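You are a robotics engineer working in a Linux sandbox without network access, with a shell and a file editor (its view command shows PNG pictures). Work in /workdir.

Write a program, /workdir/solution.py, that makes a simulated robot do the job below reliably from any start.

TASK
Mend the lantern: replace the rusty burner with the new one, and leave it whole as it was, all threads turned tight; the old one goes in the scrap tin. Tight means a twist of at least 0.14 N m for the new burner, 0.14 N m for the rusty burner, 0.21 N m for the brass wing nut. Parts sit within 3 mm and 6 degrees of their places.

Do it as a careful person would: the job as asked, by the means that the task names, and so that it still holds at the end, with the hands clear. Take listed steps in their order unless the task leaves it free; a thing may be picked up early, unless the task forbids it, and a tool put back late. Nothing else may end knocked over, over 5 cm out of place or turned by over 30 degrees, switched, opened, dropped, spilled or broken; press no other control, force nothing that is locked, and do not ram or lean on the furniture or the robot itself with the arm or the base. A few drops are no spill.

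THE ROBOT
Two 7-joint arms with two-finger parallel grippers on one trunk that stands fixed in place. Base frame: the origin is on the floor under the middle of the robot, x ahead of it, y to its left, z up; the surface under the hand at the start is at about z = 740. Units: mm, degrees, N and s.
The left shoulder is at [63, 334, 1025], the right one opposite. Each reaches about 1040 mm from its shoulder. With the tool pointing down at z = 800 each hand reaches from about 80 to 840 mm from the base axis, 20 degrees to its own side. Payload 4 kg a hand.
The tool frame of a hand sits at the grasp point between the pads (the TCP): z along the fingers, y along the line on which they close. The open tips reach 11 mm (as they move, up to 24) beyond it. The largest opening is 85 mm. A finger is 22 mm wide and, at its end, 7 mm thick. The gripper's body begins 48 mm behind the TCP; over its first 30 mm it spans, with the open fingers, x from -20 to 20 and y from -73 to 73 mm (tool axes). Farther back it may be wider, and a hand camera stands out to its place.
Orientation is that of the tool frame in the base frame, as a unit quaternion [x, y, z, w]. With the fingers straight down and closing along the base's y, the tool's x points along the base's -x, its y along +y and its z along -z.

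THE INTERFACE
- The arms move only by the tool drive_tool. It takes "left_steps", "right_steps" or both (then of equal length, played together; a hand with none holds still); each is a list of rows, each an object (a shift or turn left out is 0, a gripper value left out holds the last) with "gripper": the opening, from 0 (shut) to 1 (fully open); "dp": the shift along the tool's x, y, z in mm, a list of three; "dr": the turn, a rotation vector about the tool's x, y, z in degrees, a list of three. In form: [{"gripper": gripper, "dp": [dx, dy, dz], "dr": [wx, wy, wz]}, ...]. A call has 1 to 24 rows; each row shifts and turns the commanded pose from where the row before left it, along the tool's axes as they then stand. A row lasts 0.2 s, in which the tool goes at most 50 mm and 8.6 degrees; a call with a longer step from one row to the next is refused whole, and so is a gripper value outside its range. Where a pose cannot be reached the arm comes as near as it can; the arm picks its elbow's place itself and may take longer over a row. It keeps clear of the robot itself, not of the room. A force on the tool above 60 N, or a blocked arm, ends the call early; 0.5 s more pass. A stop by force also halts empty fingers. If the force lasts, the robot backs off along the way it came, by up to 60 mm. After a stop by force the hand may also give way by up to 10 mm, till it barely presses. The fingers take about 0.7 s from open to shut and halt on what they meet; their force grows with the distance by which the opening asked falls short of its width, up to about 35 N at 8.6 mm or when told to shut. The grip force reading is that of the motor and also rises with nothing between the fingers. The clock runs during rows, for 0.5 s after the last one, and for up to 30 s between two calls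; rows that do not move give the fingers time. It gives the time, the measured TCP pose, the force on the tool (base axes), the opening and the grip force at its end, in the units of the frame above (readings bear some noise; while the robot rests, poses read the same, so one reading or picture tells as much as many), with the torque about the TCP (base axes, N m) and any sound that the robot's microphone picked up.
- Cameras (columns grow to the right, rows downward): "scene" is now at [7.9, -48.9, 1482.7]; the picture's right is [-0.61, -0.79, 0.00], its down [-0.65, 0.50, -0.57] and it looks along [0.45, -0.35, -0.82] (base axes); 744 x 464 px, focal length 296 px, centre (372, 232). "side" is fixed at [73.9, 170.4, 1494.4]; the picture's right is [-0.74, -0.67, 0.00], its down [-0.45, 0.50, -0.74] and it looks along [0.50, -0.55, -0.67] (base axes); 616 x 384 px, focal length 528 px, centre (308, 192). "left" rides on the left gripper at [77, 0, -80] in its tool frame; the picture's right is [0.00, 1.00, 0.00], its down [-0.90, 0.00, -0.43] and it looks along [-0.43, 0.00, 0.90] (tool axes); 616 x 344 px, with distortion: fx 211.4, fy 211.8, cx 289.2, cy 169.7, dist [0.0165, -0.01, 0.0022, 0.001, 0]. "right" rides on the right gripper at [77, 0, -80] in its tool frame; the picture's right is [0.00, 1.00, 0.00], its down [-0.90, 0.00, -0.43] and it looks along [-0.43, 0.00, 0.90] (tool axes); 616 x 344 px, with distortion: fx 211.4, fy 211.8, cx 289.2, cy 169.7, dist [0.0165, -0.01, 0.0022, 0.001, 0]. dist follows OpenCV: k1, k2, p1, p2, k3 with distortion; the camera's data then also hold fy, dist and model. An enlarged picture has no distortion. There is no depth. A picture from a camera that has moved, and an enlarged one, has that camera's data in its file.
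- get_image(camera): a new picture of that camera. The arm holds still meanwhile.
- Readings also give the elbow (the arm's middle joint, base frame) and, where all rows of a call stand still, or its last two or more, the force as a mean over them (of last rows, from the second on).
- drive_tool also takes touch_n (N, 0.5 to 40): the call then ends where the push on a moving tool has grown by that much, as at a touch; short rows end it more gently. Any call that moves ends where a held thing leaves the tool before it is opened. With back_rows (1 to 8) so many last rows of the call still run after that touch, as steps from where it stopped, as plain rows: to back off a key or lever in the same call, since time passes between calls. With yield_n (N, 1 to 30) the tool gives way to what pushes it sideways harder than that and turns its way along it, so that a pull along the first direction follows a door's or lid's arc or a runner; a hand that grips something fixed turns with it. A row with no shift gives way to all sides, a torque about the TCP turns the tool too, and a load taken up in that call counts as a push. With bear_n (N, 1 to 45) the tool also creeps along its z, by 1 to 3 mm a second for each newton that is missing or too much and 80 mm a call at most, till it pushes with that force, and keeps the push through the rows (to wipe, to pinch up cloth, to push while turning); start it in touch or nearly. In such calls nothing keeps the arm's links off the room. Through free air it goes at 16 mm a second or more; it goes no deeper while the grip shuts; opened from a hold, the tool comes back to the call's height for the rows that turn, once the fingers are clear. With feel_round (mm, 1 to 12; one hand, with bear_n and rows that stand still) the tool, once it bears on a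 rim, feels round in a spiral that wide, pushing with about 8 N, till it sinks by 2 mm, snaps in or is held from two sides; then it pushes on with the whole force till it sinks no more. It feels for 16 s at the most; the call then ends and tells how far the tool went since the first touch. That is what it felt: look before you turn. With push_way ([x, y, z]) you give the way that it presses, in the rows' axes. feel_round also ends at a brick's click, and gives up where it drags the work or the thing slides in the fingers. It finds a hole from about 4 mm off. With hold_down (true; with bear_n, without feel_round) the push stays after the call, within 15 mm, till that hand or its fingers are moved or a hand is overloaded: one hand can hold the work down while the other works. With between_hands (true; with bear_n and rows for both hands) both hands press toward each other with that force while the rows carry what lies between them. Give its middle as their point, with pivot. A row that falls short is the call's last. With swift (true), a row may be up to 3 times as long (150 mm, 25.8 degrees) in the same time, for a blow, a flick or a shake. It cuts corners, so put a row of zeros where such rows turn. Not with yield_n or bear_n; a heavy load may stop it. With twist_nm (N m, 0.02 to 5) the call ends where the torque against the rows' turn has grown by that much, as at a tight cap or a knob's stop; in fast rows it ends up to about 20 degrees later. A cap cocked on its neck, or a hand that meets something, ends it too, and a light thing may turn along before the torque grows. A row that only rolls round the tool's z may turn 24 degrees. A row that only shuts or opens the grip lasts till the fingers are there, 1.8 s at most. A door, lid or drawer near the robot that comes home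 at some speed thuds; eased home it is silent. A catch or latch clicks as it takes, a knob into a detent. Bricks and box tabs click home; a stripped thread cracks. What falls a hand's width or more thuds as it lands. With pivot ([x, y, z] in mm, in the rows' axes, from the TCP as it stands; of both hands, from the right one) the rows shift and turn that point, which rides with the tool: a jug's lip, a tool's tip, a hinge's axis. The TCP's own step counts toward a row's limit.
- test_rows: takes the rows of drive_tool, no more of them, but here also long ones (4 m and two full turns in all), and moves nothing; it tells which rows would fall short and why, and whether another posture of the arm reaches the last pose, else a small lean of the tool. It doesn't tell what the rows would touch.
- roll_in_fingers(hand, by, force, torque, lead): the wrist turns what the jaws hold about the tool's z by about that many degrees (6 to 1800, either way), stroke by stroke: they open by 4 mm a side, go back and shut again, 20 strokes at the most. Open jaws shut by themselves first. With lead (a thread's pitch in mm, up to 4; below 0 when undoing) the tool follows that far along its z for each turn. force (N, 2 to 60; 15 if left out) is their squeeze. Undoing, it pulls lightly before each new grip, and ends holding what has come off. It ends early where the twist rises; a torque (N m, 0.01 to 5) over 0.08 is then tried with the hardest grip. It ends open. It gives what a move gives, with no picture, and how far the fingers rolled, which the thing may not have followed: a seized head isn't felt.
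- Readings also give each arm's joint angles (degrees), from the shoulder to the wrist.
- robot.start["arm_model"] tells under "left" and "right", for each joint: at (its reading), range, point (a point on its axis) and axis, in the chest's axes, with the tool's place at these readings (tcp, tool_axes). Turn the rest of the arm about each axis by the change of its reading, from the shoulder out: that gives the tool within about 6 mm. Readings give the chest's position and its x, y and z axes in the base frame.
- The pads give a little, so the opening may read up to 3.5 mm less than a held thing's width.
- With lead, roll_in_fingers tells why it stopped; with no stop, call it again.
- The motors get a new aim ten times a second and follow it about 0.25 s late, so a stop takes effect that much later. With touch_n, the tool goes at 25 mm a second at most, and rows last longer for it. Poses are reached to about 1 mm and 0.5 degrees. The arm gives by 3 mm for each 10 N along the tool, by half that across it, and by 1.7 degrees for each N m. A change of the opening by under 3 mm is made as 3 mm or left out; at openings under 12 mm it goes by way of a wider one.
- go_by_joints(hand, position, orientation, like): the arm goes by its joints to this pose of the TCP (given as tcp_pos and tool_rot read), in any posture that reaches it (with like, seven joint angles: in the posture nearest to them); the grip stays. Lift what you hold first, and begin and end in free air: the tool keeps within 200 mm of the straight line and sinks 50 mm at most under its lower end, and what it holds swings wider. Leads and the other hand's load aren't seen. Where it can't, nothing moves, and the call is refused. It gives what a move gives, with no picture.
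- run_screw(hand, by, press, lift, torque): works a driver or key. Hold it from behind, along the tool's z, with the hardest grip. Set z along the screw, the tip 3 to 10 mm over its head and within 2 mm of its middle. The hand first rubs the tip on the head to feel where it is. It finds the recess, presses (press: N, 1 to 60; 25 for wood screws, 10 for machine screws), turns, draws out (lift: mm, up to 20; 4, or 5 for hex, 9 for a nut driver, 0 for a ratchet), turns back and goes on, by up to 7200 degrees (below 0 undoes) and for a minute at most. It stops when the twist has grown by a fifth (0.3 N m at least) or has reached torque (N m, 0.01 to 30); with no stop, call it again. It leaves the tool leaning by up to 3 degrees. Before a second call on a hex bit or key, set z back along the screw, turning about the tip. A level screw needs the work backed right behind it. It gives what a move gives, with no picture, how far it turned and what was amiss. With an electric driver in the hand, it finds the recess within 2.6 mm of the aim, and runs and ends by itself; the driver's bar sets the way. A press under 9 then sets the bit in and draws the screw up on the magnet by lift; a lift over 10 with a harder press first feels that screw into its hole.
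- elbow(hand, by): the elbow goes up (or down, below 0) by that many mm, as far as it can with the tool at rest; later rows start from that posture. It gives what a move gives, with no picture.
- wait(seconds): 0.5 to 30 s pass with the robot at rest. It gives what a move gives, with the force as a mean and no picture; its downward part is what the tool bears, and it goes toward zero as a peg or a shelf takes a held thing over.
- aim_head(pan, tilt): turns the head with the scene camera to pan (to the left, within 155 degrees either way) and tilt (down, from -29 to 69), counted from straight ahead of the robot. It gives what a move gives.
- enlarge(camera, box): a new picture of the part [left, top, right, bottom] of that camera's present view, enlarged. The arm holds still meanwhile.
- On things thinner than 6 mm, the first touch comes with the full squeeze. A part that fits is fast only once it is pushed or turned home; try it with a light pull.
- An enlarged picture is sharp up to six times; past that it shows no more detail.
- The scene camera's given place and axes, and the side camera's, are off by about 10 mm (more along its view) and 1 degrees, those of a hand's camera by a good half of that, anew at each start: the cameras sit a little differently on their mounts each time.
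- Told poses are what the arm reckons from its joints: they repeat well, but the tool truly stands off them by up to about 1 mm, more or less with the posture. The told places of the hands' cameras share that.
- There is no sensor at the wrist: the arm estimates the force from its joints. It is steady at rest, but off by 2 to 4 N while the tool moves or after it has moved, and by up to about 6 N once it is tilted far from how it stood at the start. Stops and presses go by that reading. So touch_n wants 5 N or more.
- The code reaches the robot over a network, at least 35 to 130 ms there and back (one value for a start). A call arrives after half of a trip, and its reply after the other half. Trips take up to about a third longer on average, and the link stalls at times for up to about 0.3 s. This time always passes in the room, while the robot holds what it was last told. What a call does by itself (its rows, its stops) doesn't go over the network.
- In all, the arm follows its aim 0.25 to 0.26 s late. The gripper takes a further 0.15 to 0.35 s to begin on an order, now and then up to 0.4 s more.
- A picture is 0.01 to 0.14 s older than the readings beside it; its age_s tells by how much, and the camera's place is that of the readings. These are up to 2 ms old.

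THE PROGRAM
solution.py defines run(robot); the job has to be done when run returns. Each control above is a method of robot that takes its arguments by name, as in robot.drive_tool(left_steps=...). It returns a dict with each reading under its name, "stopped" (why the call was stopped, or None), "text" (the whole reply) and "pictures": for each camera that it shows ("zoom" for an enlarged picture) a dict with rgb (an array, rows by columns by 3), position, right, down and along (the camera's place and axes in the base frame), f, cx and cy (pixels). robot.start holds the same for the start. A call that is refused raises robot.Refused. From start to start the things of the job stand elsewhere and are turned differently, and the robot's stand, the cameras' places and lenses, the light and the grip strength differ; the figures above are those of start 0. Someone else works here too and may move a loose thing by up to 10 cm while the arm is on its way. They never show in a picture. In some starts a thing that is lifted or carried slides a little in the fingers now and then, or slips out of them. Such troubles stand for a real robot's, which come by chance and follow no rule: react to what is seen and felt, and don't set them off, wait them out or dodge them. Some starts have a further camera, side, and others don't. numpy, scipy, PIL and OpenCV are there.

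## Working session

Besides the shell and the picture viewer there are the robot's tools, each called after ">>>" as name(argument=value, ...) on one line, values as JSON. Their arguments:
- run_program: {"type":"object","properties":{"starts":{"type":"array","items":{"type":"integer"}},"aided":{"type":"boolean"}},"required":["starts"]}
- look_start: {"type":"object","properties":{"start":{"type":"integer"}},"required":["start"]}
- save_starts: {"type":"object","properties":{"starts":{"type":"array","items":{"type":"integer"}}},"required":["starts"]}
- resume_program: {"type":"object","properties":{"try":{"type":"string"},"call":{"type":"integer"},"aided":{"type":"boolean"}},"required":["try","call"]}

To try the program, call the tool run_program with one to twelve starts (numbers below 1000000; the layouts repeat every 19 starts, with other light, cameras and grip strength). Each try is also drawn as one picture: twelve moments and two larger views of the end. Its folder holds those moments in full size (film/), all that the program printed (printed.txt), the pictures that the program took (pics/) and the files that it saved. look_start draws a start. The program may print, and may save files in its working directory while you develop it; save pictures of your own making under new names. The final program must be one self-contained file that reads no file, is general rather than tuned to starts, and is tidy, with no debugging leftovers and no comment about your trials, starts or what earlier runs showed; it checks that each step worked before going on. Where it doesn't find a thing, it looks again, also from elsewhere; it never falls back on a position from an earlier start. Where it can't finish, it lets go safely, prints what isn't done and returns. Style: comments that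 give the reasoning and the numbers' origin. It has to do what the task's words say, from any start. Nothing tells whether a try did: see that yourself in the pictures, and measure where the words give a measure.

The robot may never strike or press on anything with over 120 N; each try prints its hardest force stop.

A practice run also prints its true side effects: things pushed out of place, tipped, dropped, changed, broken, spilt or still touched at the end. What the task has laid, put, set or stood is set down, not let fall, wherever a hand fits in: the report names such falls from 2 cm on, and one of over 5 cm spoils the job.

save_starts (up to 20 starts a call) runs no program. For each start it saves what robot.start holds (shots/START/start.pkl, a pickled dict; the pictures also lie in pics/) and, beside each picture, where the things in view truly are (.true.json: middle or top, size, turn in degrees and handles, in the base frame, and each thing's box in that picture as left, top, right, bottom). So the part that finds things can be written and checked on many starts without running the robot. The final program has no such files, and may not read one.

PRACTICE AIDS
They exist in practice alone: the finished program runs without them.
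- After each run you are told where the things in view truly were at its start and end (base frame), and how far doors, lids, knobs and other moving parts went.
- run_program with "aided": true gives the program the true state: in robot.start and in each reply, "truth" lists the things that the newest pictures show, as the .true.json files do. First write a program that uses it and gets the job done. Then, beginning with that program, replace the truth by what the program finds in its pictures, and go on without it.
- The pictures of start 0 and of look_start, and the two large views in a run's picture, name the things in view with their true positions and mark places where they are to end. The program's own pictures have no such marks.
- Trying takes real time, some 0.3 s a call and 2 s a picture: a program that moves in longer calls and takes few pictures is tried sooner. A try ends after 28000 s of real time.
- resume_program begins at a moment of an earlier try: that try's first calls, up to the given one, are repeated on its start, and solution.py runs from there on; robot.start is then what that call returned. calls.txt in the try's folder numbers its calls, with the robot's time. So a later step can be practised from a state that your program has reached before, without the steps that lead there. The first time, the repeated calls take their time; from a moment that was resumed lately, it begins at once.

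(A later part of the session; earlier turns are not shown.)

```bash
cd /workdir && cat src/c_1shapes.py src/c_2fit.py src/c_3scene.py
```

```text
# ---------------------------------------------------------------- shapes, as the camera sees them

class Solid:
    """A closed surface from a grid of points that wraps round both ways, kept as faces and as edges."""

    def __init__(self, grid, colour):
        self.grid, self.colour = grid, colour
        below, beside = np.roll(grid, -1, 0), np.roll(grid, -1, 1)
        across = np.roll(below, -1, 1)
        normals = np.cross(across - grid, below - beside)
        normals *= np.sign(np.sum(normals * grid)) / (np.linalg.norm(normals, axis=2, keepdims=True) + 1e-12)
        self.faces = np.stack([grid, beside, across, grid, across, below], 2).reshape(-1, 3, 3)
        self.normals = np.repeat(normals.reshape(-1, 3), 2, 0)
        self.edges = np.stack([grid, beside, grid, below], 2).reshape(-1, 2, 3)
        self.sides = np.stack([normals, np.roll(normals, 1, 0), normals, np.roll(normals, 1, 1)], 2).reshape(-1, 2, 3)
        self.sharp = np.sum(self.sides[:, 0] * self.sides[:, 1], axis=1) < math.cos(math.radians(40))

    def moved(self, pose):
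        solid = copy.copy(self)
        solid.grid, solid.faces, solid.edges = (apply(pose, points) for points in (self.grid, self.faces, self.edges))
        solid.normals, solid.sides = (vectors @ pose[:3, :3].T for vectors in (self.normals, self.sides))
        return solid


def lathe(colour, *profile, sides=32):
    """A turned part from a closed outline of (radius, height) pairs."""
    rings = [[(*(max(r, 0.01) * toward(360 * i / sides)), z) for i in range(sides)] for r, z in profile]
    return Solid(np.array(rings), colour)


def slab(colour, corners, thickness):
    """A plate with these corners, lying on its z = 0."""
    corners = np.array(corners, float)
    middle = corners.mean(axis=0) + 0.001 * (corners - corners.mean(axis=0))
    rings = zip((middle, corners, corners, middle), (0, 0, thickness, thickness))
    return Solid(np.array([np.column_stack([ring, np.full(len(ring), z)]) for ring, z in rings]), colour)


def oblong(half_x, half_y):
    return [(half_x, half_y), (-half_x, half_y), (-half_x, -half_y), (half_x, -half_y)]


def posed(solids, pose):
    return [solid.moved(pose) for solid in solids]


def both_ends(*solids):
    return [solid.moved(frame(turn=(0, 0, turn))) for solid in solids for turn in (0, 180)]


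def burner(metal, wick):
    return [lathe(metal, (0, 0), (17.1, 0), (17.1, 14.1), (10.9, 15.4), (10.9, 25.4), (5, 33.7), (0, 33.7)),
            lathe(wick, (0, 33), (3.5, 33), (3.5, 37), (0, 37), sides=16)]


# The outlines were measured in close pictures of the parts, to about 0.2 mm.
AT_POST = frame((60, 0, 0))
POST = lathe("blue", (0, 28), (5.9, 28), (5.9, 140), (7.5, 140), (7.5, 143.7), (0, 143.7), sides=24)
STUD = lathe("steel", (0, 143), (2.55, 143), (2.55, 157), (1.55, 159), (0, 159), sides=16)
HOLE = lathe("hole", (0, 9.5), (2.95, 9.5), (2.95, 9.7), (0, 9.7), sides=16)
RING = lathe("steel", *((11.7, 0) + 2.05 * toward(a) for a in range(0, 360, 36)), sides=24)
WING = slab("brass", [(7, 2), (14.1, 9), (15.1, 14.3), (13.2, 19.3), (8.6, 18.7), (5.5, 9)], 3.1)
SHAPES = {
    "lantern": [lathe("blue", (0, 0), (72, 0), (72, 5.2), (68.5, 5.2), (68.5, 24.4), (50, 37), (20, 41), (0, 41), sides=64),
                lathe("steel", (0, 41), (9, 41), (9, 52), (0, 52)),
                *both_ends(POST.moved(AT_POST), STUD.moved(AT_POST))],
    "hood": [lathe("blue", (0, 0), (24.5, 0), (24.5, 8), (31.1, 8), (31.1, 9.7), (15.6, 24.9), (15.6, 39.6), (19.1, 39.6), (0, 46)),
             slab("blue", oblong(72.2, 12.05), 1.6).moved(frame((0, 0, 8))),
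             *both_ends(HOLE.moved(AT_POST)), RING.moved(frame((0, 0, 59.2), (90, 0, 0)))],
    "globe": [lathe("glass", (19.1, 0), (21.1, 0), (25.9, 16), (28.3, 36), (26.3, 56), (20.5, 81.9), (18.2, 81.9),
                    (24.3, 56), (26.3, 36), (23.9, 16))],
    "cup": [lathe("steel", (12, 0), (24.1, 0), (27.3, 10), (26.7, 12.3), (24.6, 12.3), (24.7, 1.3), (12, 1.3))],
    "burner": burner("brass", "steel"),
    "rusty": burner("rust", "dark"),
    "nut": [lathe("brass", (2.7, 0), (7.05, 0), (7.05, 8.7), (2.7, 8.7)),
            *both_ends(WING.moved(frame((0, 1.55, 0), (90, 0, 0))))],
    "tin": [Solid(np.array([[(x, y, z) for x, y in oblong(65 - inset, 50 - inset)]
                            for inset, z in ((0, 0), (0, 35), (3, 35), (3, 4))], float), "red"),
            slab("red", oblong(62, 47), 4)],
}


def fingers(opening):
    """The gripper's own fingers and palm in the tool's axes, a little oversize: they hide things from its camera."""
    half, tip = opening / 2 - 0.5, tip_depth(opening)
    sections = [(0.01, half, half + 0.02, tip), (11.8, half, half + 9, tip), (11.8, half, half + 15, tip - 8),
                (11.8, half, half + 16, tip - 24), (15, half, half + 26, tip - 38), (20, 0.6 * half, half + 36, tip - 52),
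                (20, 0.3 * half, 0.6 * half + 48, tip - 75), (0.01, 40, 40.02, tip - 75)]
    finger = Solid(np.array([[(x, inner, z), (x, outer, z), (-x, outer, z), (-x, inner, z)]
                             for x, inner, outer, z in sections]), "dark")
    return [*both_ends(finger), slab("dark", oblong(21, 40), 30).moved(frame((0, 0, -78)))]


# ---------------------------------------------------------------- finding shapes in pictures

# Colours as (log red/green, log blue/green), counted from the bench's wood, which takes out the camera's cast.
TINTS = {"wood": (0, 0), "blue": (-0.45, 0.45), "steel": (-0.19, 0.21), "glass": (-0.17, 0.06),
         "brass": (0.05, -0.45), "rust": (0.2, 0), "red": (0.45, 0.04)}


class View:
    """One picture of a hand's camera, with that hand's pose and opening."""

    def __init__(self, picture, tool, opening):
        self.tool, self.opening = tool, opening
        self.pose = None                  # the camera's: x to the right, y down, z ahead
        self.screens = []                 # solids that hide things
        self.f, self.centre = picture["f"], np.array([picture["cx"], picture["cy"]]) - 0.5
        rgb = cv2.GaussianBlur(picture["rgb"].astype(np.float32), (0, 0), 1.0)
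        self.size = np.array(rgb.shape[1::-1])
        self.tint = np.log((rgb[..., ::2] + 6) / (rgb[..., 1:2] + 6))
        round_about = cv2.GaussianBlur(rgb, (0, 0), 4) + 12
        light = np.linalg.norm(round_about, axis=2, keepdims=True)
        hue = round_about / light
        self.slopes = []
        for axis in (1, 0):               # shadows and wood grain change only the brightness, so that counts less
            slope = np.gradient(rgb, axis=axis)
            self.slopes.append((slope - 0.7 * hue * np.sum(slope * hue, axis=2, keepdims=True)) / light)

    def local(self, points):
        return (points - self.pose[:3, 3]) @ self.pose[:3, :3]

    def project(self, points):
        local = self.local(points)
        return self.centre + self.f * local[..., :2] / np.maximum(local[..., 2:], 1)

    def shows(self, pixels):
        return np.all((pixels >= 4) & (pixels < self.size - 4), axis=-1)

    def coloured(self, colours, wood):
        """The pixels that are nearest to one of these colours."""
        nearest = np.argmin([np.sum((self.tint - wood - tint) ** 2, axis=2) for tint in TINTS.values()], axis=0)
        return np.isin(nearest, [list(TINTS).index(colour) for colour in colours])

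    def unscreened(self, margin):
        """The pixels that lie at least `margin` pixels clear of the screens, each taken as convex."""
        mask = np.zeros(self.size[::-1], np.uint8)
        for solid in self.screens:
            points = solid.grid.reshape(-1, 3)
            points = points[self.local(points)[:, 2] > 10]
            if len(points):
                cv2.fillConvexPoly(mask, cv2.convexHull(np.int32(self.project(points).round())), 1)
        return cv2.dilate(mask, np.ones((2 * margin + 1,) * 2)) == 0

    def hidden(self, points, solids):
        """Which points lie behind a face: as a mix of its corners they have no share below 0, and over 1 in all."""
        eye = self.pose[:3, 3]
        rays = (points - eye).astype(np.float32)
        rays *= 1 - 0.6 / np.linalg.norm(rays, axis=1, keepdims=True)       # a face does not hide its own edge
        result = np.zeros(len(points), bool)
        for solid in solids:
            if solid.colour not in ("glass", "hole"):
                corners = solid.faces - eye
                corners = corners[(np.sum(corners[:, 0] * solid.normals, axis=1) < 0) & (abs(np.linalg.det(corners)) > 0.1)]
                shares = rays @ np.linalg.inv(corners).astype(np.float32).transpose(2, 1, 0)
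                result |= np.any((shares.min(axis=0) >= 0) & (shares.sum(axis=0) > 1), axis=1)
        return result

    def contour(self, solids, spacing=4.0):
        """Points in sight on the solids' outlines and creases, each with the picture's direction across it."""
        ends = []
        for solid in solids:
            facing = np.einsum("ijk,ik->ij", solid.sides, self.pose[:3, 3] - solid.edges[:, 0]) > 0
            ends.append(solid.edges[(facing[:, 0] != facing[:, 1]) | (solid.sharp & facing[:, 0])])
        ends = np.vstack(ends)
        ends = ends[np.all(self.local(ends)[..., 2] > 15, axis=1) & (np.linalg.norm(ends[:, 1] - ends[:, 0], axis=1) > 0.2)]
        runs = np.diff(self.project(ends), axis=1)[:, 0]
        lengths = np.linalg.norm(runs, axis=1) + 1e-9
        marks, total = np.arange(spacing / 2, lengths.sum(), spacing), np.cumsum(lengths)
        which = np.searchsorted(total, marks)
        share = ((total[which] - marks) / lengths[which])[:, None]
        points = ends[which, 0] * share + ends[which, 1] * (1 - share)
        across = runs[which][:, ::-1] * (1, -1) / lengths[which, None]
        keep = self.shows(self.project(points))
        keep[keep] = ~self.hidden(points[keep], [*solids, *self.screens])
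        return points[keep], across[keep]

    def strength(self, pixels, across):
        """How much of an edge, from 0 to 1, runs through each pixel; 0.02 a pixel is about the faintest real one."""
        x, y = (pixels[..., i].astype(np.float32) for i in (0, 1))
        across = across.astype(np.float32)
        slope = sum(cv2.remap(self.slopes[i], x, y, cv2.INTER_LINEAR) * across[..., i, None] for i in (0, 1))
        slope = np.linalg.norm(slope, axis=-1)
        return slope / (slope + 0.02)

    def misses(self, points, across, reach):
        """How far across each contour point the best edge near it lies, in pixels, and its strength."""
        steps = np.arange(-reach - 1, reach + 1.1, 0.5)
        found = self.strength(self.project(points)[:, None] + steps[:, None] * across[:, None], across[:, None])
        before, here, after = found[:, :-2], found[:, 1:-1], found[:, 2:]
        worth = here * (here > before) * (here >= after) * np.exp(-0.5 * (steps[1:-1] / reach) ** 2)
        best = np.arange(len(points)), worth.argmax(axis=1)
        bend = np.minimum(before[best] + after[best] - 2 * here[best], -1e-6)
        offset = np.clip((before[best] - after[best]) / (4 * bend), -0.25, 0.25)
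        return steps[1:-1][best[1]] + offset, here[best] * (worth[best] > 0)

    def rates(self, points, across, axes):
        """Pixels across the contour for each mm along, and each degree about, the three axes of a pose."""
        local = self.local(points)
        depth = local[:, 2:]
        pull = np.hstack([across, -np.sum(across * local[:, :2], axis=1, keepdims=True) / depth]) * self.f / depth
        pull = pull @ self.pose[:3, :3].T
        return np.hstack([pull @ axes[:3, :3], np.radians(np.cross(points - axes[:3, 3], pull) @ axes[:3, :3])])


def agreement(misses, strengths):
    """From 0 to 1: how much of a contour lies on edges. Bare wood gives about 0.1."""
    return float(np.sum(strengths * np.exp(-0.5 * (misses / 1.2) ** 2)) / (len(misses) + 10))


def solve_step(rates, misses, strengths, reach, spread, so_far):
    """The step that best takes up the misses; strays count little, and `spread` holds the total near 0."""
    prior = 4 / np.maximum(spread, 1e-4) ** 2         # neighbours err together, as if each were good to 2 pixels
    step, weights = np.zeros(len(spread)), strengths ** 2
    for _ in range(5):
        step = np.linalg.solve((rates.T * weights) @ rates + np.diag(prior), (rates.T * weights) @ misses - prior * so_far)
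        weights = strengths ** 2 / (1 + ((misses - rates @ step) / (0.3 * reach + 0.2)) ** 2) ** 2
    return step


def rough_step(view, solids, pose, spread):
    """Tries a grid of shifts and turns, 3 pixels apart, in the three freest ways. Returns the best and its worth."""
    points, across = view.contour(posed(solids, pose))
    if len(points) < 12:
        return np.zeros(6), 0.0
    points, across = (values[::1 + len(values) // 220] for values in (points, across))
    counts = np.minimum(2.5 * spread * np.percentile(abs(view.rates(points, across, pose)), 92, axis=0) // 3, 12)
    counts[np.argsort(counts)[:3]] = 0
    ways = [np.linspace(-2.5, 2.5, int(2 * count + 1)) * (count > 0) for count in counts]
    grid = np.stack(np.meshgrid(*ways), axis=-1).reshape(-1, 6)
    steps = grid * spread
    turns = Rotation.from_rotvec(steps[:, 3:], degrees=True).as_matrix()
    moved = apply(np.linalg.inv(pose), points) @ turns.transpose(0, 2, 1) + steps[:, None, :3]
    worth = view.strength(view.project(apply(pose, moved)), across[None]).mean(axis=1) - 0.003 * np.sum(grid ** 2, axis=1)
    return steps[worth.argmax()], worth.max()


def align(view, solids, guesses, spread):
    """Fits a pose near one of the guesses, and rates it from 0 to 1.

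    `spread` tells how far off a guess may be, along and about its own axes (0: not at all).
    """
    spread = np.array(spread, float)
    (total, _), guess = max(((rough_step(view, solids, guess, spread), guess) for guess in guesses), key=lambda r: r[0][1])
    for reach in (5, 4, 3, 2, 2):
        pose = guess @ frame(total[:3], total[3:])
        points, across = view.contour(posed(solids, pose))
        if len(points) < 12:
            return guess, 0.0
        misses, strengths = view.misses(points, across, reach)
        total = total + solve_step(view.rates(points, across, pose), misses, strengths, reach, spread, total)
    return guess @ frame(total[:3], total[3:]), agreement(misses, strengths)


# ---------------------------------------------------------------- what is where

@dataclass(frozen=True)
class Thread:
    pitch: float              # mm a turn
    run: float                # degrees from its mouth to tight
    low: float                # the wrist's strokes lie between these bearings, counted from the posts' line
    high: float
    lift: float               # how far the open fingers rise to swing back
    hold: float               # the left hand presses on the tank this far from its middle meanwhile

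    def level(self, engaged):
        """How far over the seat the hand works at so many degrees screwed in.

        On a burner it stays at the mouth's height: any lower, its camera would sweep into the studs.
        """
        return self.pitch / 360 * (self.run - np.clip(engaged, 0, self.run) * (self.lift > 0))


@dataclass(frozen=True)
class Part:
    """Sizes in mm, heights from the part's own foot; measured in pictures and by the grip."""
    label: str
    shape: str
    radius: float
    height: float
    grip: float               # the TCP's height when it is gripped from above
    pads: float               # the height at which the pads then bear
    width: float              # what the shut grip reads
    opening: float
    seat: tuple = (0, 0, 0)   # its foot in the lantern's axes: x along the posts, z from the bench
    hover: float = 0.0        # this far over its seat it hangs free
    spot: tuple = (0, 0)      # where it is best parked, from the lantern's place of work
    thread: Thread = None

    @property
    def round(self):
        return self.shape in ("globe", "cup", "burner", "rusty")


WING_NUT = Thread(0.8, 2200, -30, 150, 23, 42)   # half turns, so that the fingers come down beside the wings again
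BURNER = Thread(2.0, 920, -55, 52, 0, 47)        # farther round, the fingers would meet the posts
PARTS = {
    "near nut": Part("near wing nut", "nut", 16, 20, 26.5, 6, 13.4, 23, (-60, 0, 146), 21, (-165, 30), WING_NUT),
    "far nut": Part("far wing nut", "nut", 16, 20, 26.5, 6, 13.4, 23, (60, 0, 146), 21, (-165, -80), WING_NUT),
    "hood": Part("hood", "hood", 31, 74, 49, 39.6, 36.7, 55, (0, 0, 136), 22, (-150, -440)),
    "globe": Part("globe", "globe", 28, 82, 56, 36, 55.9, 68, (0, 0, 61), 26, (-70, -170)),
    "cup": Part("globe cup", "cup", 27, 13, 24, 7, 53.5, 66, (0, 0, 59), 28, (-160, -310)),
    "rusty": Part("rusty burner", "rusty", 17, 38, 28, 10, 33.8, 42, (0, 0, 43), 16, (-160, -200), BURNER),
    "new": Part("new burner", "burner", 17, 38, 28, 10, 33.8, 42, (0, 0, 43), 16, (-160, -200), BURNER),
    "lantern": Part("lantern", "lantern", 72, 210, 187, 175.6, 36.7, 62),
    "tin": Part("scrap tin", "tin", 82, 35, 90, 0, 40, 60),                       # only looked at, from this height
}
NUTS = ("near nut", "far nut")
TIN_FLOOR = 4.0
SLIDE = 12.0                  # how far a part can slide down between the pads and still be held


def outline(name):
    """A thing as upright cylinders: x, y, radius and top, in its own axes."""
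    if name == "lantern":
        return [(0, 0, 72, 30), (0, 0, 55, 40), (60, 0, 8, 159), (-60, 0, 8, 159)]
    if name == "hood":
        return [(0, 0, 31, 26), (0, 0, 19, 41), (0, 0, 15, 74)] + [(x, 0, 16, 10) for x in (-60, -40, 40, 60)]
    if name == "tin":
        return [(x, y, 24, 35) for x in (-48, -16, 16, 48) for y in (-33, 0, 33)]
    return [(0, 0, PARTS[name].radius, PARTS[name].height)]


def placed(cylinders, pose):
    cylinders = np.array(cylinders, float)
    tops = apply(pose, cylinders[:, [0, 1, 3]])
    return np.column_stack([tops[:, :2], cylinders[:, 2], tops[:, 2]])


def underside(name):
    """Points round a carried thing's foot, in its own axes, with some room for it to slide."""
    return np.array([(x + r * math.cos(a), y + r * math.sin(a), -SLIDE / 2) for x, y, r, _ in outline(name)
                     for a in np.linspace(0, 2 * math.pi, int(6 + r / 3), endpoint=False)])


def gaps(points, cylinders):
    """Level and upright gaps between each point and each cylinder."""
    level = np.hypot(points[:, None, 0] - cylinders[:, 0], points[:, None, 1] - cylinders[:, 1]) - cylinders[:, 2]
    return level, points[:, None, 2] - cylinders[:, 3]


class Scene:
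    """The two hands, and where each thing is believed to be: on the bench, on the lantern or in the right hand."""

    def __init__(self, robot):
        link = Link(robot)
        self.left, self.right = Hand(link, "left"), Hand(link, "right")
        self.at = {}                      # poses on the bench
        self.fitted = {name: frame(PARTS[name].seat) for name in (*NUTS, "hood", "globe", "cup", "rusty")}
        self.load, self.in_hand = None, None          # the part in the right hand, and its pose in the tool's axes
        self.hold = None                  # the left hand's pose while it holds the lantern down

    @property
    def posts(self):
        return heading_of(self.at["lantern"])

    def pose_of(self, name):
        if name == self.load:
            return self.right.pose @ self.in_hand
        return self.pose_of("lantern") @ self.fitted[name] if name in self.fitted else self.at[name]

    def seat_of(self, name):
        return self.at["lantern"] @ frame(PARTS[name].seat)

    def forget(self, name):
        self.at.pop(name, None)
        self.fitted.pop(name, None)

    def members(self, name):
        """What counts as the thing in a picture. The hood and the nuts hide the lantern's posts and stand in for them."""
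        return [name] + [other for other in ("hood", *NUTS) if name == "lantern" and other in self.fitted]

    def shape_of(self, name):
        return SHAPES[PARTS[name].shape] + [solid for other in self.members(name)[1:]
                                            for solid in posed(SHAPES[PARTS[other].shape], self.fitted[other])]

    def solids(self, but):
        """All that may hide the thing named from the right hand's camera, except that hand itself."""
        names = {*self.at, self.load} - {None}
        names = (names | set(self.fitted) if "lantern" in names else names) - set(self.members(but))
        forearm = lathe("dark", (0, -450), (70, -450), (70, -75), (0, -75), sides=12)
        return posed([*fingers(self.left.width), forearm], self.left.pose) \
            + [solid for name in sorted(names) for solid in posed(SHAPES[PARTS[name].shape], self.pose_of(name))]

    def obstacles(self, but=None):
        names = [name for name in self.at if name != but]
        if "lantern" in names:
            names += [name for name in self.fitted if name != but]
        found = [placed(outline(name), self.pose_of(name)) for name in names]
        if self.hold is not None:         # the upper side of the leaning left hand, from its tips to its wrist
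            found.append(placed([(-11, 0, 12, 14), (-14, 0, 22, -12), (-16, 0, 35, -36), (-54, 0, 45, -85),
                                 (-54, 0, 55, -125), (-55, 0, 55, -200), (-70, 0, 70, -300)], self.hold))
        return np.vstack(found) if found else np.zeros((0, 4))
```

```bash
cd /workdir && cat src/c_4eye.py
```

```text
# ---------------------------------------------------------------- the eye

# The patch that each shape makes on the bench: its colours, radius and height.
PATCHES = {"lantern": (["blue"], 62, 30), "hood": (["blue"], 27, 15), "tin": (["red"], 48, 20),
           "globe": (["glass", "steel"], 24, 35), "cup": (["glass", "steel"], 24, 6),
           "burner": (["brass"], 15, 15), "rusty": (["rust"], 15, 15), "nut": (["brass"], 8, 9)}
CELL = 3.0                    # the map of the bench covers all that the right arm can reach
MAP = np.stack(np.meshgrid(np.arange(100, 1000, CELL), np.arange(-900, 400, CELL), BENCH, indexing="ij"), -1)[:, :, 0]


def camera_pose(picture):
    pose = frame(picture["position"])
    pose[:3, :3] = Rotation.from_matrix(np.column_stack([picture[key] for key in ("right", "down", "along")])).as_matrix()
    return pose


def disc(radius):
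    return cv2.getStructuringElement(cv2.MORPH_ELLIPSE, (2 * round(radius / CELL) + 1,) * 2)


def within(values, radius):
    """For each cell of the map, the sum of the values within a radius."""
    return cv2.filter2D(values.astype(np.float32), -1, disc(radius).astype(np.float32))


def clearance(cells):
    """For each cell of the map, how far it is to the nearest one that isn't among these."""
    return CELL * ndimage.distance_transform_edt(np.pad(cells, 1))[1:-1, 1:-1]


def mapped(view, mask, height=0.0):
    """A picture's mask on the map: what each cell shows at that height."""
    cells = MAP + height * UP
    pixels = view.project(cells)
    columns, rows = np.int32(pixels.round().clip(0, view.size - 1)).transpose(2, 0, 1)
    return mask[rows, columns] & view.shows(pixels) & (view.local(cells)[..., 2] > 30)


def all_ways(name, pose, span=90):
    """The pose at headings up to `span` either way; the lantern, the hood, the nuts and the tin repeat by half turns."""
    return [spun(pose, turn) for turn in ([0] if PARTS[name].round else range(-span, span + 1, 6 if name in NUTS else 15))]


class Eye:
    """The right hand's camera. It sees a held part and its seat from one place, so its errors cancel."""

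    def __init__(self, scene):
        self.scene, self.hand = scene, scene.right
        self.lens = self.hand.link.robot.start["pictures"]["right"]
        self.told = between(self.hand.pose, camera_pose(self.lens))
        self.mount = self.told            # the camera's pose in the tool's axes
        self.wood = np.zeros(2)           # the bench's tint
        self.bare = self.clear = None     # maps: where bare bench shows, and how far round each cell

    def look(self, solids=(), margin=6.0):
        """An enlarged picture of the place of these solids, or of all that is in sight."""
        size = np.array(self.lens["rgb"].shape[1::-1])
        low, high = np.zeros(2), size
        if solids:
            local = apply(np.linalg.inv(self.hand.pose @ self.mount), np.vstack([s.grid.reshape(-1, 3) for s in solids]))
            depth = np.maximum(local[:, 2:], 20)
            pixels = self.lens["f"] * local[:, :2] / depth + (self.lens["cx"], self.lens["cy"])
            slack = 5 + self.lens["f"] * margin / depth
            low, high = np.clip((pixels - slack).min(axis=0), 0, size - 20), np.clip((pixels + slack).max(axis=0), 20, size)
        picture = self.hand.link.call("enlarge", camera="right", box=[int(v) for v in (*low, *high)])["pictures"]["zoom"]
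        tool = camera_pose(picture) @ np.linalg.inv(self.told)      # the camera's axes are told more finely than the
        tool[:3, 3] = self.hand.pose[:3, 3]                         # tool's, but the moves go by the tool's position
        return View(picture, tool, self.hand.width)

    def ready(self, views, name):
        """Brings pictures up to date with the camera's mount and with the known things that may hide the one named."""
        screens = self.scene.solids(but=name)
        for view in views:
            view.pose, view.screens = view.tool @ self.mount, screens + posed(fingers(view.opening), view.tool)
        return views

    # ------------------------------------------------------------ the bench as a whole

    def map_bench(self, views):
        """Bare bench is what shows as wood in any picture. A cell that no picture shows is like the nearest shown one."""
        self.ready(views, None)
        middle = MAP[(abs(MAP[..., 0] - 520) < 200) & (abs(MAP[..., 1] + 250) < 400)]
        tints = [view.tint[tuple(np.int32(pixels[view.shows(pixels)]).T[::-1])]
                 for view in views for pixels in [view.project(middle)]]
        self.wood = np.median(np.vstack(tints), axis=0)
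        bare = np.any([mapped(view, np.linalg.norm(view.tint - self.wood, axis=2) < 0.085) for view in views], axis=0)
        shown = bare | np.any([mapped(view, view.unscreened(8)) for view in views], axis=0)
        bare = bare[tuple(ndimage.distance_transform_edt(~shown, return_distances=False, return_indices=True))]
        self.bare = cv2.morphologyEx(np.uint8(bare), cv2.MORPH_CLOSE, disc(9))      # shuts the joints between the planks
        broad = CELL * ndimage.distance_transform_edt(clearance(self.bare) < 90) <= 90      # drops wood-coloured floor
        self.clear = clearance(broad)

    def room(self, point):
        """How far the bench is bare round a point, the job's own things aside."""
        cell = np.clip(np.round((point[:2] - MAP[0, 0, :2]) / CELL), 0, np.array(MAP.shape[:2]) - 1)
        return float(self.clear[tuple(cell.astype(int))])

    def shun(self, point):
        """Marks a place where something unseen was in the way."""
        self.clear = np.minimum(self.clear, np.linalg.norm(MAP[..., :2] - point, axis=2))

    def patches(self, views, shape):
        """Places, the likeliest first, where the pictures show the shape's colour and size, with bench round it."""
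        colours, radius, height = PATCHES[shape]
        seen = hits = 0
        for view in views:
            free = view.unscreened(2)
            seen = seen + mapped(view, free, height)
            hits = hits + mapped(view, free & view.coloured(colours, self.wood), height)

        def ring(values, inner, outer):
            return within(values, outer) - within(values, inner)

        worth = within(hits, radius) / (within(seen, radius) + 0.3 * disc(radius).sum())
        worth -= ring(hits, 1.5 * radius, 2.5 * radius) / (ring(seen, 1.5 * radius, 2.5 * radius) + 1)
        worth *= ring(self.bare, radius + 15, radius + 45) > 0.5 * ring(np.ones_like(self.bare), radius + 15, radius + 45)
        places = []
        while worth.max() > 0.2 and len(places) < 3:
            places.append(MAP[np.unravel_index(worth.argmax(), worth.shape)])
            worth[np.linalg.norm(MAP - places[-1], axis=2) < 2 * radius + 20] = 0
        return places

    def candidates(self, views, name):
        """Rough poses at which a thing may stand. From afar only the large things show their outline."""
        solids = self.scene.shape_of(name)
        for place in self.patches(self.ready(views, name), PARTS[name].shape):
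            pose = upright(place)
            if name in ("lantern", "tin"):
                fits = [align(view, solids, all_ways(name, pose), (12, 12, 0, 0, 0, 3))
                        for view in views if view.shows(view.project(place))]
                pose = max(fits, key=lambda fit: fit[1], default=[pose])[0]
            yield pose

    def calibrate(self, views):
        """Fits the lantern's pose and the camera's mount together. Tells whether all pictures then agree.

        The mount is told only to about 5 mm and half a degree. Its error turns with the wrist and the lantern
        doesn't, which tells the two apart.
        """
        solids, lantern = self.scene.shape_of("lantern"), self.scene.at["lantern"]
        fits = [between(lantern, align(view, solids, [lantern], (7, 7, 0, 0, 0, 3))[0])
                for view in self.ready(views, "lantern")]
        lantern = lantern @ frame(np.mean([fit[:3, 3] for fit in fits], axis=0), np.median([turn_of(f) for f in fits], axis=0))
        spread, total = np.array([50, 50, 0, 0, 0, 20, 2.5, 2.5, 2.5, 0.3, 0.3, 0.3]), np.zeros(12)
        for reach in (14, 14, 10, 10, 7, 5, 4, 3, 3, 2, 2):
            rates, found = [], []
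            for view in self.ready(views, "lantern"):
                points, across = view.contour(posed(solids, lantern))
                if len(points) < 12:
                    return False
                rates.append(np.hstack([view.rates(points, across, lantern), -view.rates(points, across, view.pose)]))
                found.append(view.misses(points, across, reach))
            step = solve_step(np.vstack(rates), *np.hstack(found), reach, spread, total)
            total += step
            lantern, self.mount = lantern @ frame(step[:3], step[3:6]), self.mount @ frame(step[6:9], step[9:])
        self.scene.at["lantern"] = lantern
        if min(agreement(*pair) for pair in found) < 0.4:
            self.mount = self.told
            return False
        return True

    # ------------------------------------------------------------ one thing from close by

    def fit(self, name, solids, guesses, spread, view=None, least=None):
        """The pose of the solids near one of the guesses, or None if they aren't there.

        An outline in its true place rates 0.45 or more, and 0.3 at most beside it; glass and bright steel rate lower.
        """
        view = view or self.look(posed(solids, guesses[len(guesses) // 2]), 4 + 2.5 * spread[0] + 3 * (len(guesses) > 1))
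        pose, rating = align(*self.ready([view], name), solids, guesses, spread)
        return pose if rating > (least or {"globe": 0.26, "cup": 0.31, "lantern": 0.42}.get(name, 0.35)) else None

    def on_bench(self, name, rough=False):
        """Measures a thing that stands on the bench. Tells whether it is there."""
        pose, part = self.scene.at[name], PARTS[name]
        guesses = all_ways(name, pose, 90 if rough or name in NUTS else 15)
        leeway = 6 if rough else 3
        pose = self.fit(name, self.scene.shape_of(name), guesses, (leeway, leeway, 0, 0, 0, 0 if part.round else 3))
        if pose is not None:
            self.scene.at[name] = pose
        return pose is not None

    def on_lantern(self, name):
        """Measures a part that sits on the lantern. Tells whether it is there."""
        scene, part = self.scene, PARTS[name]
        seat = scene.seat_of(name)
        spread = (1.2, 1.2, 2.5 if part.thread else 0, 0, 0, 0 if part.round else 3)
        pose = self.fit(name, SHAPES[part.shape], all_ways(name, seat) if part.shape == "nut" else [seat], spread)
        if pose is not None:
            scene.fitted[name] = between(scene.at["lantern"], pose)
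        return pose is not None

    def seat(self, name):
        """Where a held part has to go, measured from where the hand now is: the arm's error differs with its posture."""
        scene = self.scene
        lantern = self.fit("lantern", scene.shape_of("lantern"), [scene.at["lantern"]], (1, 1, 0, 0, 0, 0.2))
        if lantern is not None:
            scene.at["lantern"] = lantern
        seat = scene.seat_of(name)
        if name == "globe":               # the cup has 1 mm of play, and the hood wants the globe in the middle
            seat[:2, 3] = (seat[:2, 3] + scene.pose_of("cup")[:2, 3]) / 2
        elif name in NUTS:
            stud = posed([STUD], frame((0, 0, -PARTS[name].seat[2])))
            stud = self.fit("lantern", stud, [seat], (0.6, 0.6, 0, 0, 0, 0), least=0.31)
            seat = seat if stud is None else stud
        return seat

    def in_hand(self):
        """Measures the held part, which can slide between the pads and swing about them. Tells whether it is seen."""
        scene, name = self.scene, self.scene.load
        part = PARTS[name]
        pads = frame((0, 0, part.pads))
        solids, believed = posed(SHAPES[part.shape], np.linalg.inv(pads)), self.hand.pose @ scene.in_hand @ pads
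        view = self.look(posed(solids, believed) + posed(solids, shifted(believed, dz=-SLIDE)), 7)
        guesses = [shifted(view.tool @ scene.in_hand @ pads, dz=-slide) @ frame((0, y, 0))
                   for slide in (0, SLIDE / 2, SLIDE) for y in (0, -0.7, 0.7)]
        turns = {"hood": (4, 1.5, 1), "nut": (0, 0.3, 8)}.get(part.shape, (0.3, 0.3, 0))
        pose = self.fit(name, solids, guesses, (0.8, 0.4, 2.5, *turns), view)
        if pose is not None:
            scene.in_hand = between(view.tool, pose) @ np.linalg.inv(pads)
        return pose is not None

    def cup_rises(self, height):
        """Whether the cup is seen about this high over its seat, rather than on it."""
        cup = self.scene.pose_of("cup")
        view = self.ready([self.look(posed(SHAPES["cup"], shifted(cup, dz=height / 2)), 10)], "cup")[0]
        low, high = (align(view, SHAPES["cup"], [shifted(cup, dz=z)], (0.7, 0.7, z / 7, 0, 0, 0))[1] for z in (0, height))
        return high > low
```

```bash
cd /workdir && sed -n 1,330p src/d_job.py
```

```text
# ---------------------------------------------------------------- carrying things about

WORK_PLACE = np.array([540.0, -140.0])   # both arms reach it with the elbows well bent
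WORK_HEADING = -15.0                     # the posts' line there: the wrist's strokes stay in its range
HOLD_BEARING = 100.0                     # the left hand comes from its own side, between the posts
LEFT_TIP = frame((11, 0, 24))            # the corner of its shut fingers that presses, in its own axes
LEFT_REST = pointing_down((430, 260, 1080), HOLD_BEARING)
LOOKOUTS = [(480, -170), (450, -430), (430, 10), (600, -250)]       # each shows most of the bench
MARGIN = 15.0                            # kept round things in travel; the arm's lag cuts corners by less
TRIES = 6                                # for each step of the job
FLOAT = SLIDE + 4                        # a load is carried this far over the bench


class Carrier(Scene):
    """The right hand's work on the bench: finding, picking up, travelling and setting down."""

    def __init__(self, robot):
        super().__init__(robot)
        self.eye = Eye(self)
        self.work = WORK_PLACE

    def route(self, corners, goal, spin, step, body, obstacles):
        """Poses along the corners to above the goal, lifted no more than the things on the way ask for."""
        start = self.right.aim
        corners = np.array([start[:2, 3], *corners, goal[:2, 3]])
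        run = np.concatenate([[0], np.cumsum(np.linalg.norm(np.diff(corners, axis=0), axis=1) + 1e-6)])
        count = max(math.ceil(run[-1] / step), len(line(start, goal, 1e9, spin)))
        lowest = min(start[2, 3], goal[2, 3])         # a load goes low, so that it can't fall far
        if not self.load and run[-1] > 30:            # an empty hand goes over any loose part, wherever it has been put
            lowest = max(start[2, 3], goal[2, 3], BENCH + 125)
        poses, needs = [], []
        for share in np.linspace(0, 1, count + 1):
            pose = blend(start, goal, share, spin)
            pose[:3, 3] = [*(np.interp(share * run[-1], run, corners[:, i]) for i in (0, 1)), lowest]
            level, above = gaps(apply(pose, body), obstacles)
            poses.append(pose)
            needs.append(lowest + np.max(MARGIN - above[level < MARGIN], initial=0))
        needs = np.array([max(needs[max(i - 1, 0):i + 2]) for i in range(len(needs))])
        needs[0], needs[-1] = max(needs[0], start[2, 3]), max(needs[-1], goal[2, 3])
        heights = np.minimum(np.maximum.accumulate(needs), np.maximum.accumulate(needs[::-1])[::-1])
        for pose, height in zip(poses, heights):
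            pose[2, 3] = height
        return run[-1] * (1 + (heights.mean() - lowest) / 60) + 3 * (heights.max() - lowest), poses

    def travel(self, goal, opening=None):
        """Takes the right hand to a pose in free air, round or over what stands in the way."""
        hand = self.right
        spin, step = hand.spin_to(goal), 25.0 if self.load else 40.0
        body, obstacles, ways = hand_points(max(opening or 0, hand.width)), self.obstacles(), [[]]
        if self.load:
            body = np.vstack([body, apply(self.in_hand, underside(self.load))])
        if self.load and apart(hand.aim, goal) > 40:
            corners = [self.work + r * toward(WORK_HEADING + a) for r in (130, 220) for a in range(0, 360, 30)]
            ways += [[corner] for corner in corners if self.eye.room(corner) > 70]
        poses = min((self.route(way, goal, spin, step, body, obstacles) for way in ways), key=lambda r: r[0])[1]
        steps, last = [], hand.aim
        for pose in poses + [goal]:
            if not np.allclose(pose, last, atol=1e-3):
                steps += line(last, pose, step + 5, turn=8.4)
                last = pose
        stopped = hand.play(steps or [None], opening)
        if stopped and length(hand.read("wrist_force")) > 20:
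            raise Trouble("the hand met something on its way")
        hand.arrive(goal)

    def strain(self, tool, opening, but=None):
        """How poor a low pose is for the right hand: infinite out of reach, large close to things."""
        if not (self.right.reaches(tool) and self.right.reaches(shifted(tool, dz=55))):
            return math.inf
        points = apply(tool, hand_points(opening))
        clear = np.min(np.maximum(*gaps(points, self.obstacles(but))), initial=99)
        unknown = np.mean([self.eye.room(point) < 10 for point in points[::3]] * (points[::3, 2] < BENCH + 250))
        return 20 * max(0, 18 - clear) + 300 * unknown + abs(wrap(heading_of(tool) - WORK_HEADING)) / 6

    def grip_on(self, name, pose, bearing, lean=0.0):
        """The tool's pose for a part standing at `pose`; a leaning hand turns about the pads' lower end."""
        part = PARTS[name]
        pad = tip_depth(part.width) - 4
        point = pose[:3, 3] + UP * (part.grip - pad + abs(lean) / 6)
        return pointing_down(point, bearing, lean) @ frame((0, 0, -pad))

    def above(self, name, tool):
        """The pose over a grip, with the tips 10 mm clear of the part's top."""
        part = PARTS[name]
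        return shifted(tool, dz=max(0, part.height - part.grip + tip_depth(part.opening) + 10))

    def choose_grip(self, name, goal=None):
        """Bearing and lean for taking a part off the bench. The hand leans out only to reach far things."""
        pose, part = self.at[name], PARTS[name]
        turns = (0, 180) if part.shape in ("nut", "hood") else range(0, 360, 15)

        def cost(choice):
            tool = self.grip_on(name, pose, *choice)
            then = 0 if goal is None else self.strain(goal @ between(pose, tool), part.opening, name)
            return self.strain(tool, part.opening + 8, name) + then + 6 * abs(choice[1])

        best = min(((heading_of(pose) + turn, lean) for turn in turns for lean in (0, 8, -8, 16, -16, 25, -25)),
                   key=cost)
        if cost(best) == math.inf:
            raise Trouble(f"the {part.label} is out of reach")
        return best

    # ------------------------------------------------------------ finding

    def look_round(self, place, height=1100.0, solids=()):
        """Four pictures from over a place, a quarter turn of the wrist apart."""
        hand = self.right
        out = np.subtract(place, hand.shoulder[:2])
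        place = hand.shoulder[:2] + out * min(1, 615 / length(out))
        first = 135 if hand.read("joint angles")[6] > 0 else -135
        views = []
        for i in range(4):
            if i:
                hand.roll(-first * 2 / 3)
            point = place + (-1) ** i * 25 * toward(azimuth(out) + 90)
            self.travel(pointing_down((*point, height), azimuth(out) + first * (1 - 2 * i / 3)), 85)
            views.append(self.eye.look(solids, 25))
        hand.lift_elbow()
        return views

    def search(self, name):
        """Finds a thing that isn't where it was believed to be: first from here, then from other places."""
        hand, heading = self.right, heading_of(self.at.get(name, np.eye(4)))
        self.forget(name)
        hand.rise_to(BENCH + 200)
        hand.open(85)
        for lookout in (None, *LOOKOUTS):
            views = [self.eye.look()] if lookout is None else self.look_round(lookout)
            for pose in self.eye.candidates(views, name):
                self.at[name] = pose
                with contextlib.suppress(Trouble):    # a patch that can't be reached is passed over
                    self.travel(shifted(self.above(name, self.grip_on(name, pose, *self.choose_grip(name))), dz=20))
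                    if self.eye.on_bench(name, rough=True):
                        self.at[name] = facing(self.at[name], heading)
                        return
                self.forget(name)
        raise Stuck(f"the {PARTS[name].label} is not to be found")

    def confirm(self, name):
        """Measures the thing under the hand. Tells whether it was there; if not, it has now been found elsewhere."""
        if self.eye.on_bench(name):
            return True
        self.search(name)
        return False

    # ------------------------------------------------------------ picking up and setting down

    def close_on(self, name, tool):
        """From above a part: down round it and shut. Tells whether the grip reads as it should."""
        hand, part = self.right, PARTS[name]
        hand.move(self.above(name, tool), 15)
        hand.trim()
        blocked = hand.play(line(self.above(name, tool), tool, 5), touch_n=10)
        if not blocked and abs(hand.shut() - part.width) < 2.5:
            return True
        hand.open(part.opening)
        hand.move(self.above(name, tool), 10)
        return False

    def take(self, name, pose):
        """Notes that the part at `pose` is now in the fingers, which have drawn it to their middle."""
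        tool = self.right.pose
        if name != "lantern":             # its y is counted along the fingers' line
            pose = spun(pose, heading_of(tool) - heading_of(pose))
        self.forget(name)
        self.load, self.in_hand = name, between(tool, pose)
        self.in_hand[1, 3] -= apply(self.in_hand, (0, 0, PARTS[name].pads))[1]
        self.right.holding = True

    def let_go(self, opening):
        self.load = None
        self.right.open(opening)

    def pick_up(self, name, goal=None):
        """Lifts a part off the bench. The last look is from just above it, since it may be moved meanwhile."""
        part = PARTS[name]
        self.right.lift_elbow()
        for _ in range(6):
            bearing, lean = self.choose_grip(name, goal)
            before = self.at[name]
            self.travel(self.above(name, self.grip_on(name, before, bearing, lean)), part.opening + 8)
            if not self.confirm(name):
                continue
            pose = self.at[name]
            turned = wrap(heading_of(pose) - heading_of(before), 180) if part.shape in ("nut", "hood") else 0
            if abs(turned) < 15 and self.close_on(name, self.grip_on(name, pose, bearing + turned, lean)):
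                self.take(name, pose)
                self.right.rise(FLOAT, 5)
                return pose
        raise Trouble(f"could not grip the {part.label}")

    def spot_for(self, name):
        """The free place nearest to the part's wish, with room for the open hand all round."""
        need = 95 if name == "hood" else 65
        things = np.vstack([self.obstacles(), (*self.work, 90, 0)])
        spots = np.array([(x, y, 0) for x in range(300, 660, 10) for y in range(-720, 60, 10)], float)
        free = np.minimum(gaps(spots, things)[0].min(axis=1) - 12, [self.eye.room(spot) for spot in spots])
        reach = np.linalg.norm(spots[:, :2] - self.right.shoulder[:2], axis=1)
        cost = np.linalg.norm(spots[:, :2] - self.work - PARTS[name].spot, axis=1) + 20 * np.maximum(0, need - free)
        cost += 1000 * ((reach < 290) | (reach > 620) | (spots[:, 1] > self.work[1] + 50))
        return spots[np.argmin(cost), :2]

    def heading_for(self, goal, but=None):
        """The goal for the load, turned as suits the hand best."""
        opening = PARTS[self.load].opening + 8
        return min((spun(goal, turn) for turn in range(0, 360, 15)),
                   key=lambda pose: self.strain(pose @ np.linalg.inv(self.in_hand), opening, but))

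    def set_down(self, goal):
        """Carries the load to `goal`, lowers it till it touches, lets go and sees that it stands there."""
        hand, name = self.right, self.load
        self.travel(shifted(goal @ np.linalg.inv(self.in_hand), dz=FLOAT))
        doubt = 5 if name != "lantern" and self.eye.in_hand() else FLOAT
        tool = goal @ np.linalg.inv(self.in_hand)
        hand.move(shifted(tool, dz=doubt + 1), 3)
        if not hand.move(shifted(tool, dz=-8), 2, touch_n=6) or hand.pose[2, 3] > tool[2, 3] + doubt:
            hand.move(shifted(tool, dz=FLOAT + 5), 5)
            self.eye.shun(goal[:2, 3])
            raise Trouble(f"the {PARTS[name].label} does not come to rest")
        self.at[name] = upright(self.pose_of(name)[:2, 3], heading_of(self.pose_of(name)), goal[2, 3])
        self.let_go(PARTS[name].opening + 4)
        hand.move(self.above(name, hand.aim), 15)
        self.confirm(name)

    def park(self):
        self.set_down(self.heading_for(upright(self.spot_for(self.load), WORK_HEADING)))


# ---------------------------------------------------------------- the job

class Job(Carrier):
    def __init__(self, robot):
        super().__init__(robot)
        self.home = None                  # where the lantern stood
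        self.engaged = {name: PARTS[name].thread.run for name in (*NUTS, "rusty")}     # degrees screwed in

    # ------------------------------------------------------------ getting ready

    def survey(self):
        """Finds the lantern, sets the camera right by it, and then finds the rest."""
        self.left.unfold(LEFT_REST)
        spot = pointing_down((*LOOKOUTS[0], 1100), 0)
        self.right.unfold(spun(spot, self.right.outward(spot) + math.copysign(135, self.right.read("joint angles")[6])))
        for lookout in LOOKOUTS:
            views = self.look_round(lookout)
            self.eye.map_bench(views)
            if any(self.calibrate_on(pose) for pose in self.eye.candidates(views, "lantern")):
                break
        else:
            raise Stuck("the lantern is not to be found")
        for name in ("tin", "new"):
            self.at[name] = next(self.eye.candidates(views, name), None)
            if self.at[name] is None:
                self.forget(name)
                self.search(name)
        self.eye.map_bench(views)
        self.choose_work_place()

    def calibrate_on(self, pose):
        self.at["lantern"] = facing(pose, WORK_HEADING)
        if self.eye.calibrate(self.look_round(pose[:2, 3], 1000, posed(self.shape_of("lantern"), pose))):
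            return True
        self.forget("lantern")
        return False

    def choose_work_place(self):
        """Free bench for the tank and, to its left, for the low camera of the hand that holds it."""
        tin = placed(outline("tin"), self.at["tin"])

        def cost(place):
            points = np.array([(*(place + r * toward(HOLD_BEARING)), 0) for r in (0, 100, 160, 220)])
            free = np.minimum(gaps(points, tin)[0].min(axis=1), [self.eye.room(point) for point in points])
            return length(place - WORK_PLACE) + 10 * np.maximum(0, (115, 50, 50, 50) - free).sum()

        self.work = min((WORK_PLACE + (x, y) for x in range(-80, 41, 10) for y in range(-120, 121, 10)), key=cost)

    def carry_lantern(self, goal):
        """Moves the whole lantern by its cap, just over the bench."""
        def there():
            return apart(self.at["lantern"], goal) < 8 and abs(wrap(self.posts - heading_of(goal))) < 4

        if not there():
            stood = self.pick_up("lantern", goal)
            self.home = stood if self.home is None else self.home
            self.set_down(goal)
        if not there():
            raise Trouble("the lantern does not get to its place")

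    # ------------------------------------------------------------ the left hand

    def press_pose(self, radius):
        """The shut left fingers on the tank's top, which is flat enough up to 50 mm from its middle.

        They lean in at 30 degrees with the camera underneath, which leaves the room between the posts to the
        right hand.
        """
        tip = np.append(self.at["lantern"][:2, 3] + radius * toward(HOLD_BEARING), BENCH + np.interp(radius, [20, 50], [41.5, 37.5]))
        return pointing_down(tip, HOLD_BEARING, -60) @ np.linalg.inv(LEFT_TIP)

    def hold_down(self, radius):
        """Presses on the tank, so that the threads can't turn the lantern. The right hand's camera is over it."""
        hand = self.left
        if self.hold is None:
            outside = shifted(self.press_pose(radius), *(80 * toward(HOLD_BEARING)), 70)
            hand.move(shifted(outside, dz=110), opening=0)
            hand.lift_elbow()
            hand.move(outside, 25)
            hand.arrive(outside)
            self.hold = hand.pose
        else:
            self.ease_off()
        self.measure_lantern()
        press = self.press_pose(radius)
        hand.move(shifted(press, dz=9), 20)
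        touched = hand.move(shifted(press, dz=-8), 2, touch_n=6)
        self.hold = hand.pose
        if not touched or abs(hand.pose[2, 3] - press[2, 3]) > 6:
            self.release_hold()
            raise Trouble("the left hand does not find the tank's top")
        how = dict(bear_n=32, hold_down=True, push_way=(-UP @ press[:3, :3]).round(3).tolist())
        idle = np.array(hand.read("wrist_force"))
        hand.play([None] * 5, **how)
        for _ in range(2):                # the arm gives unevenly and would shove the tank sideways: ease that off
            drag = (hand.read("wrist_force") - idle)[:2]
            if length(drag) > 4:
                hand.play([shifted(hand.aim, *(0.35 * drag)), None, None], **how)

    def ease_off(self):
```

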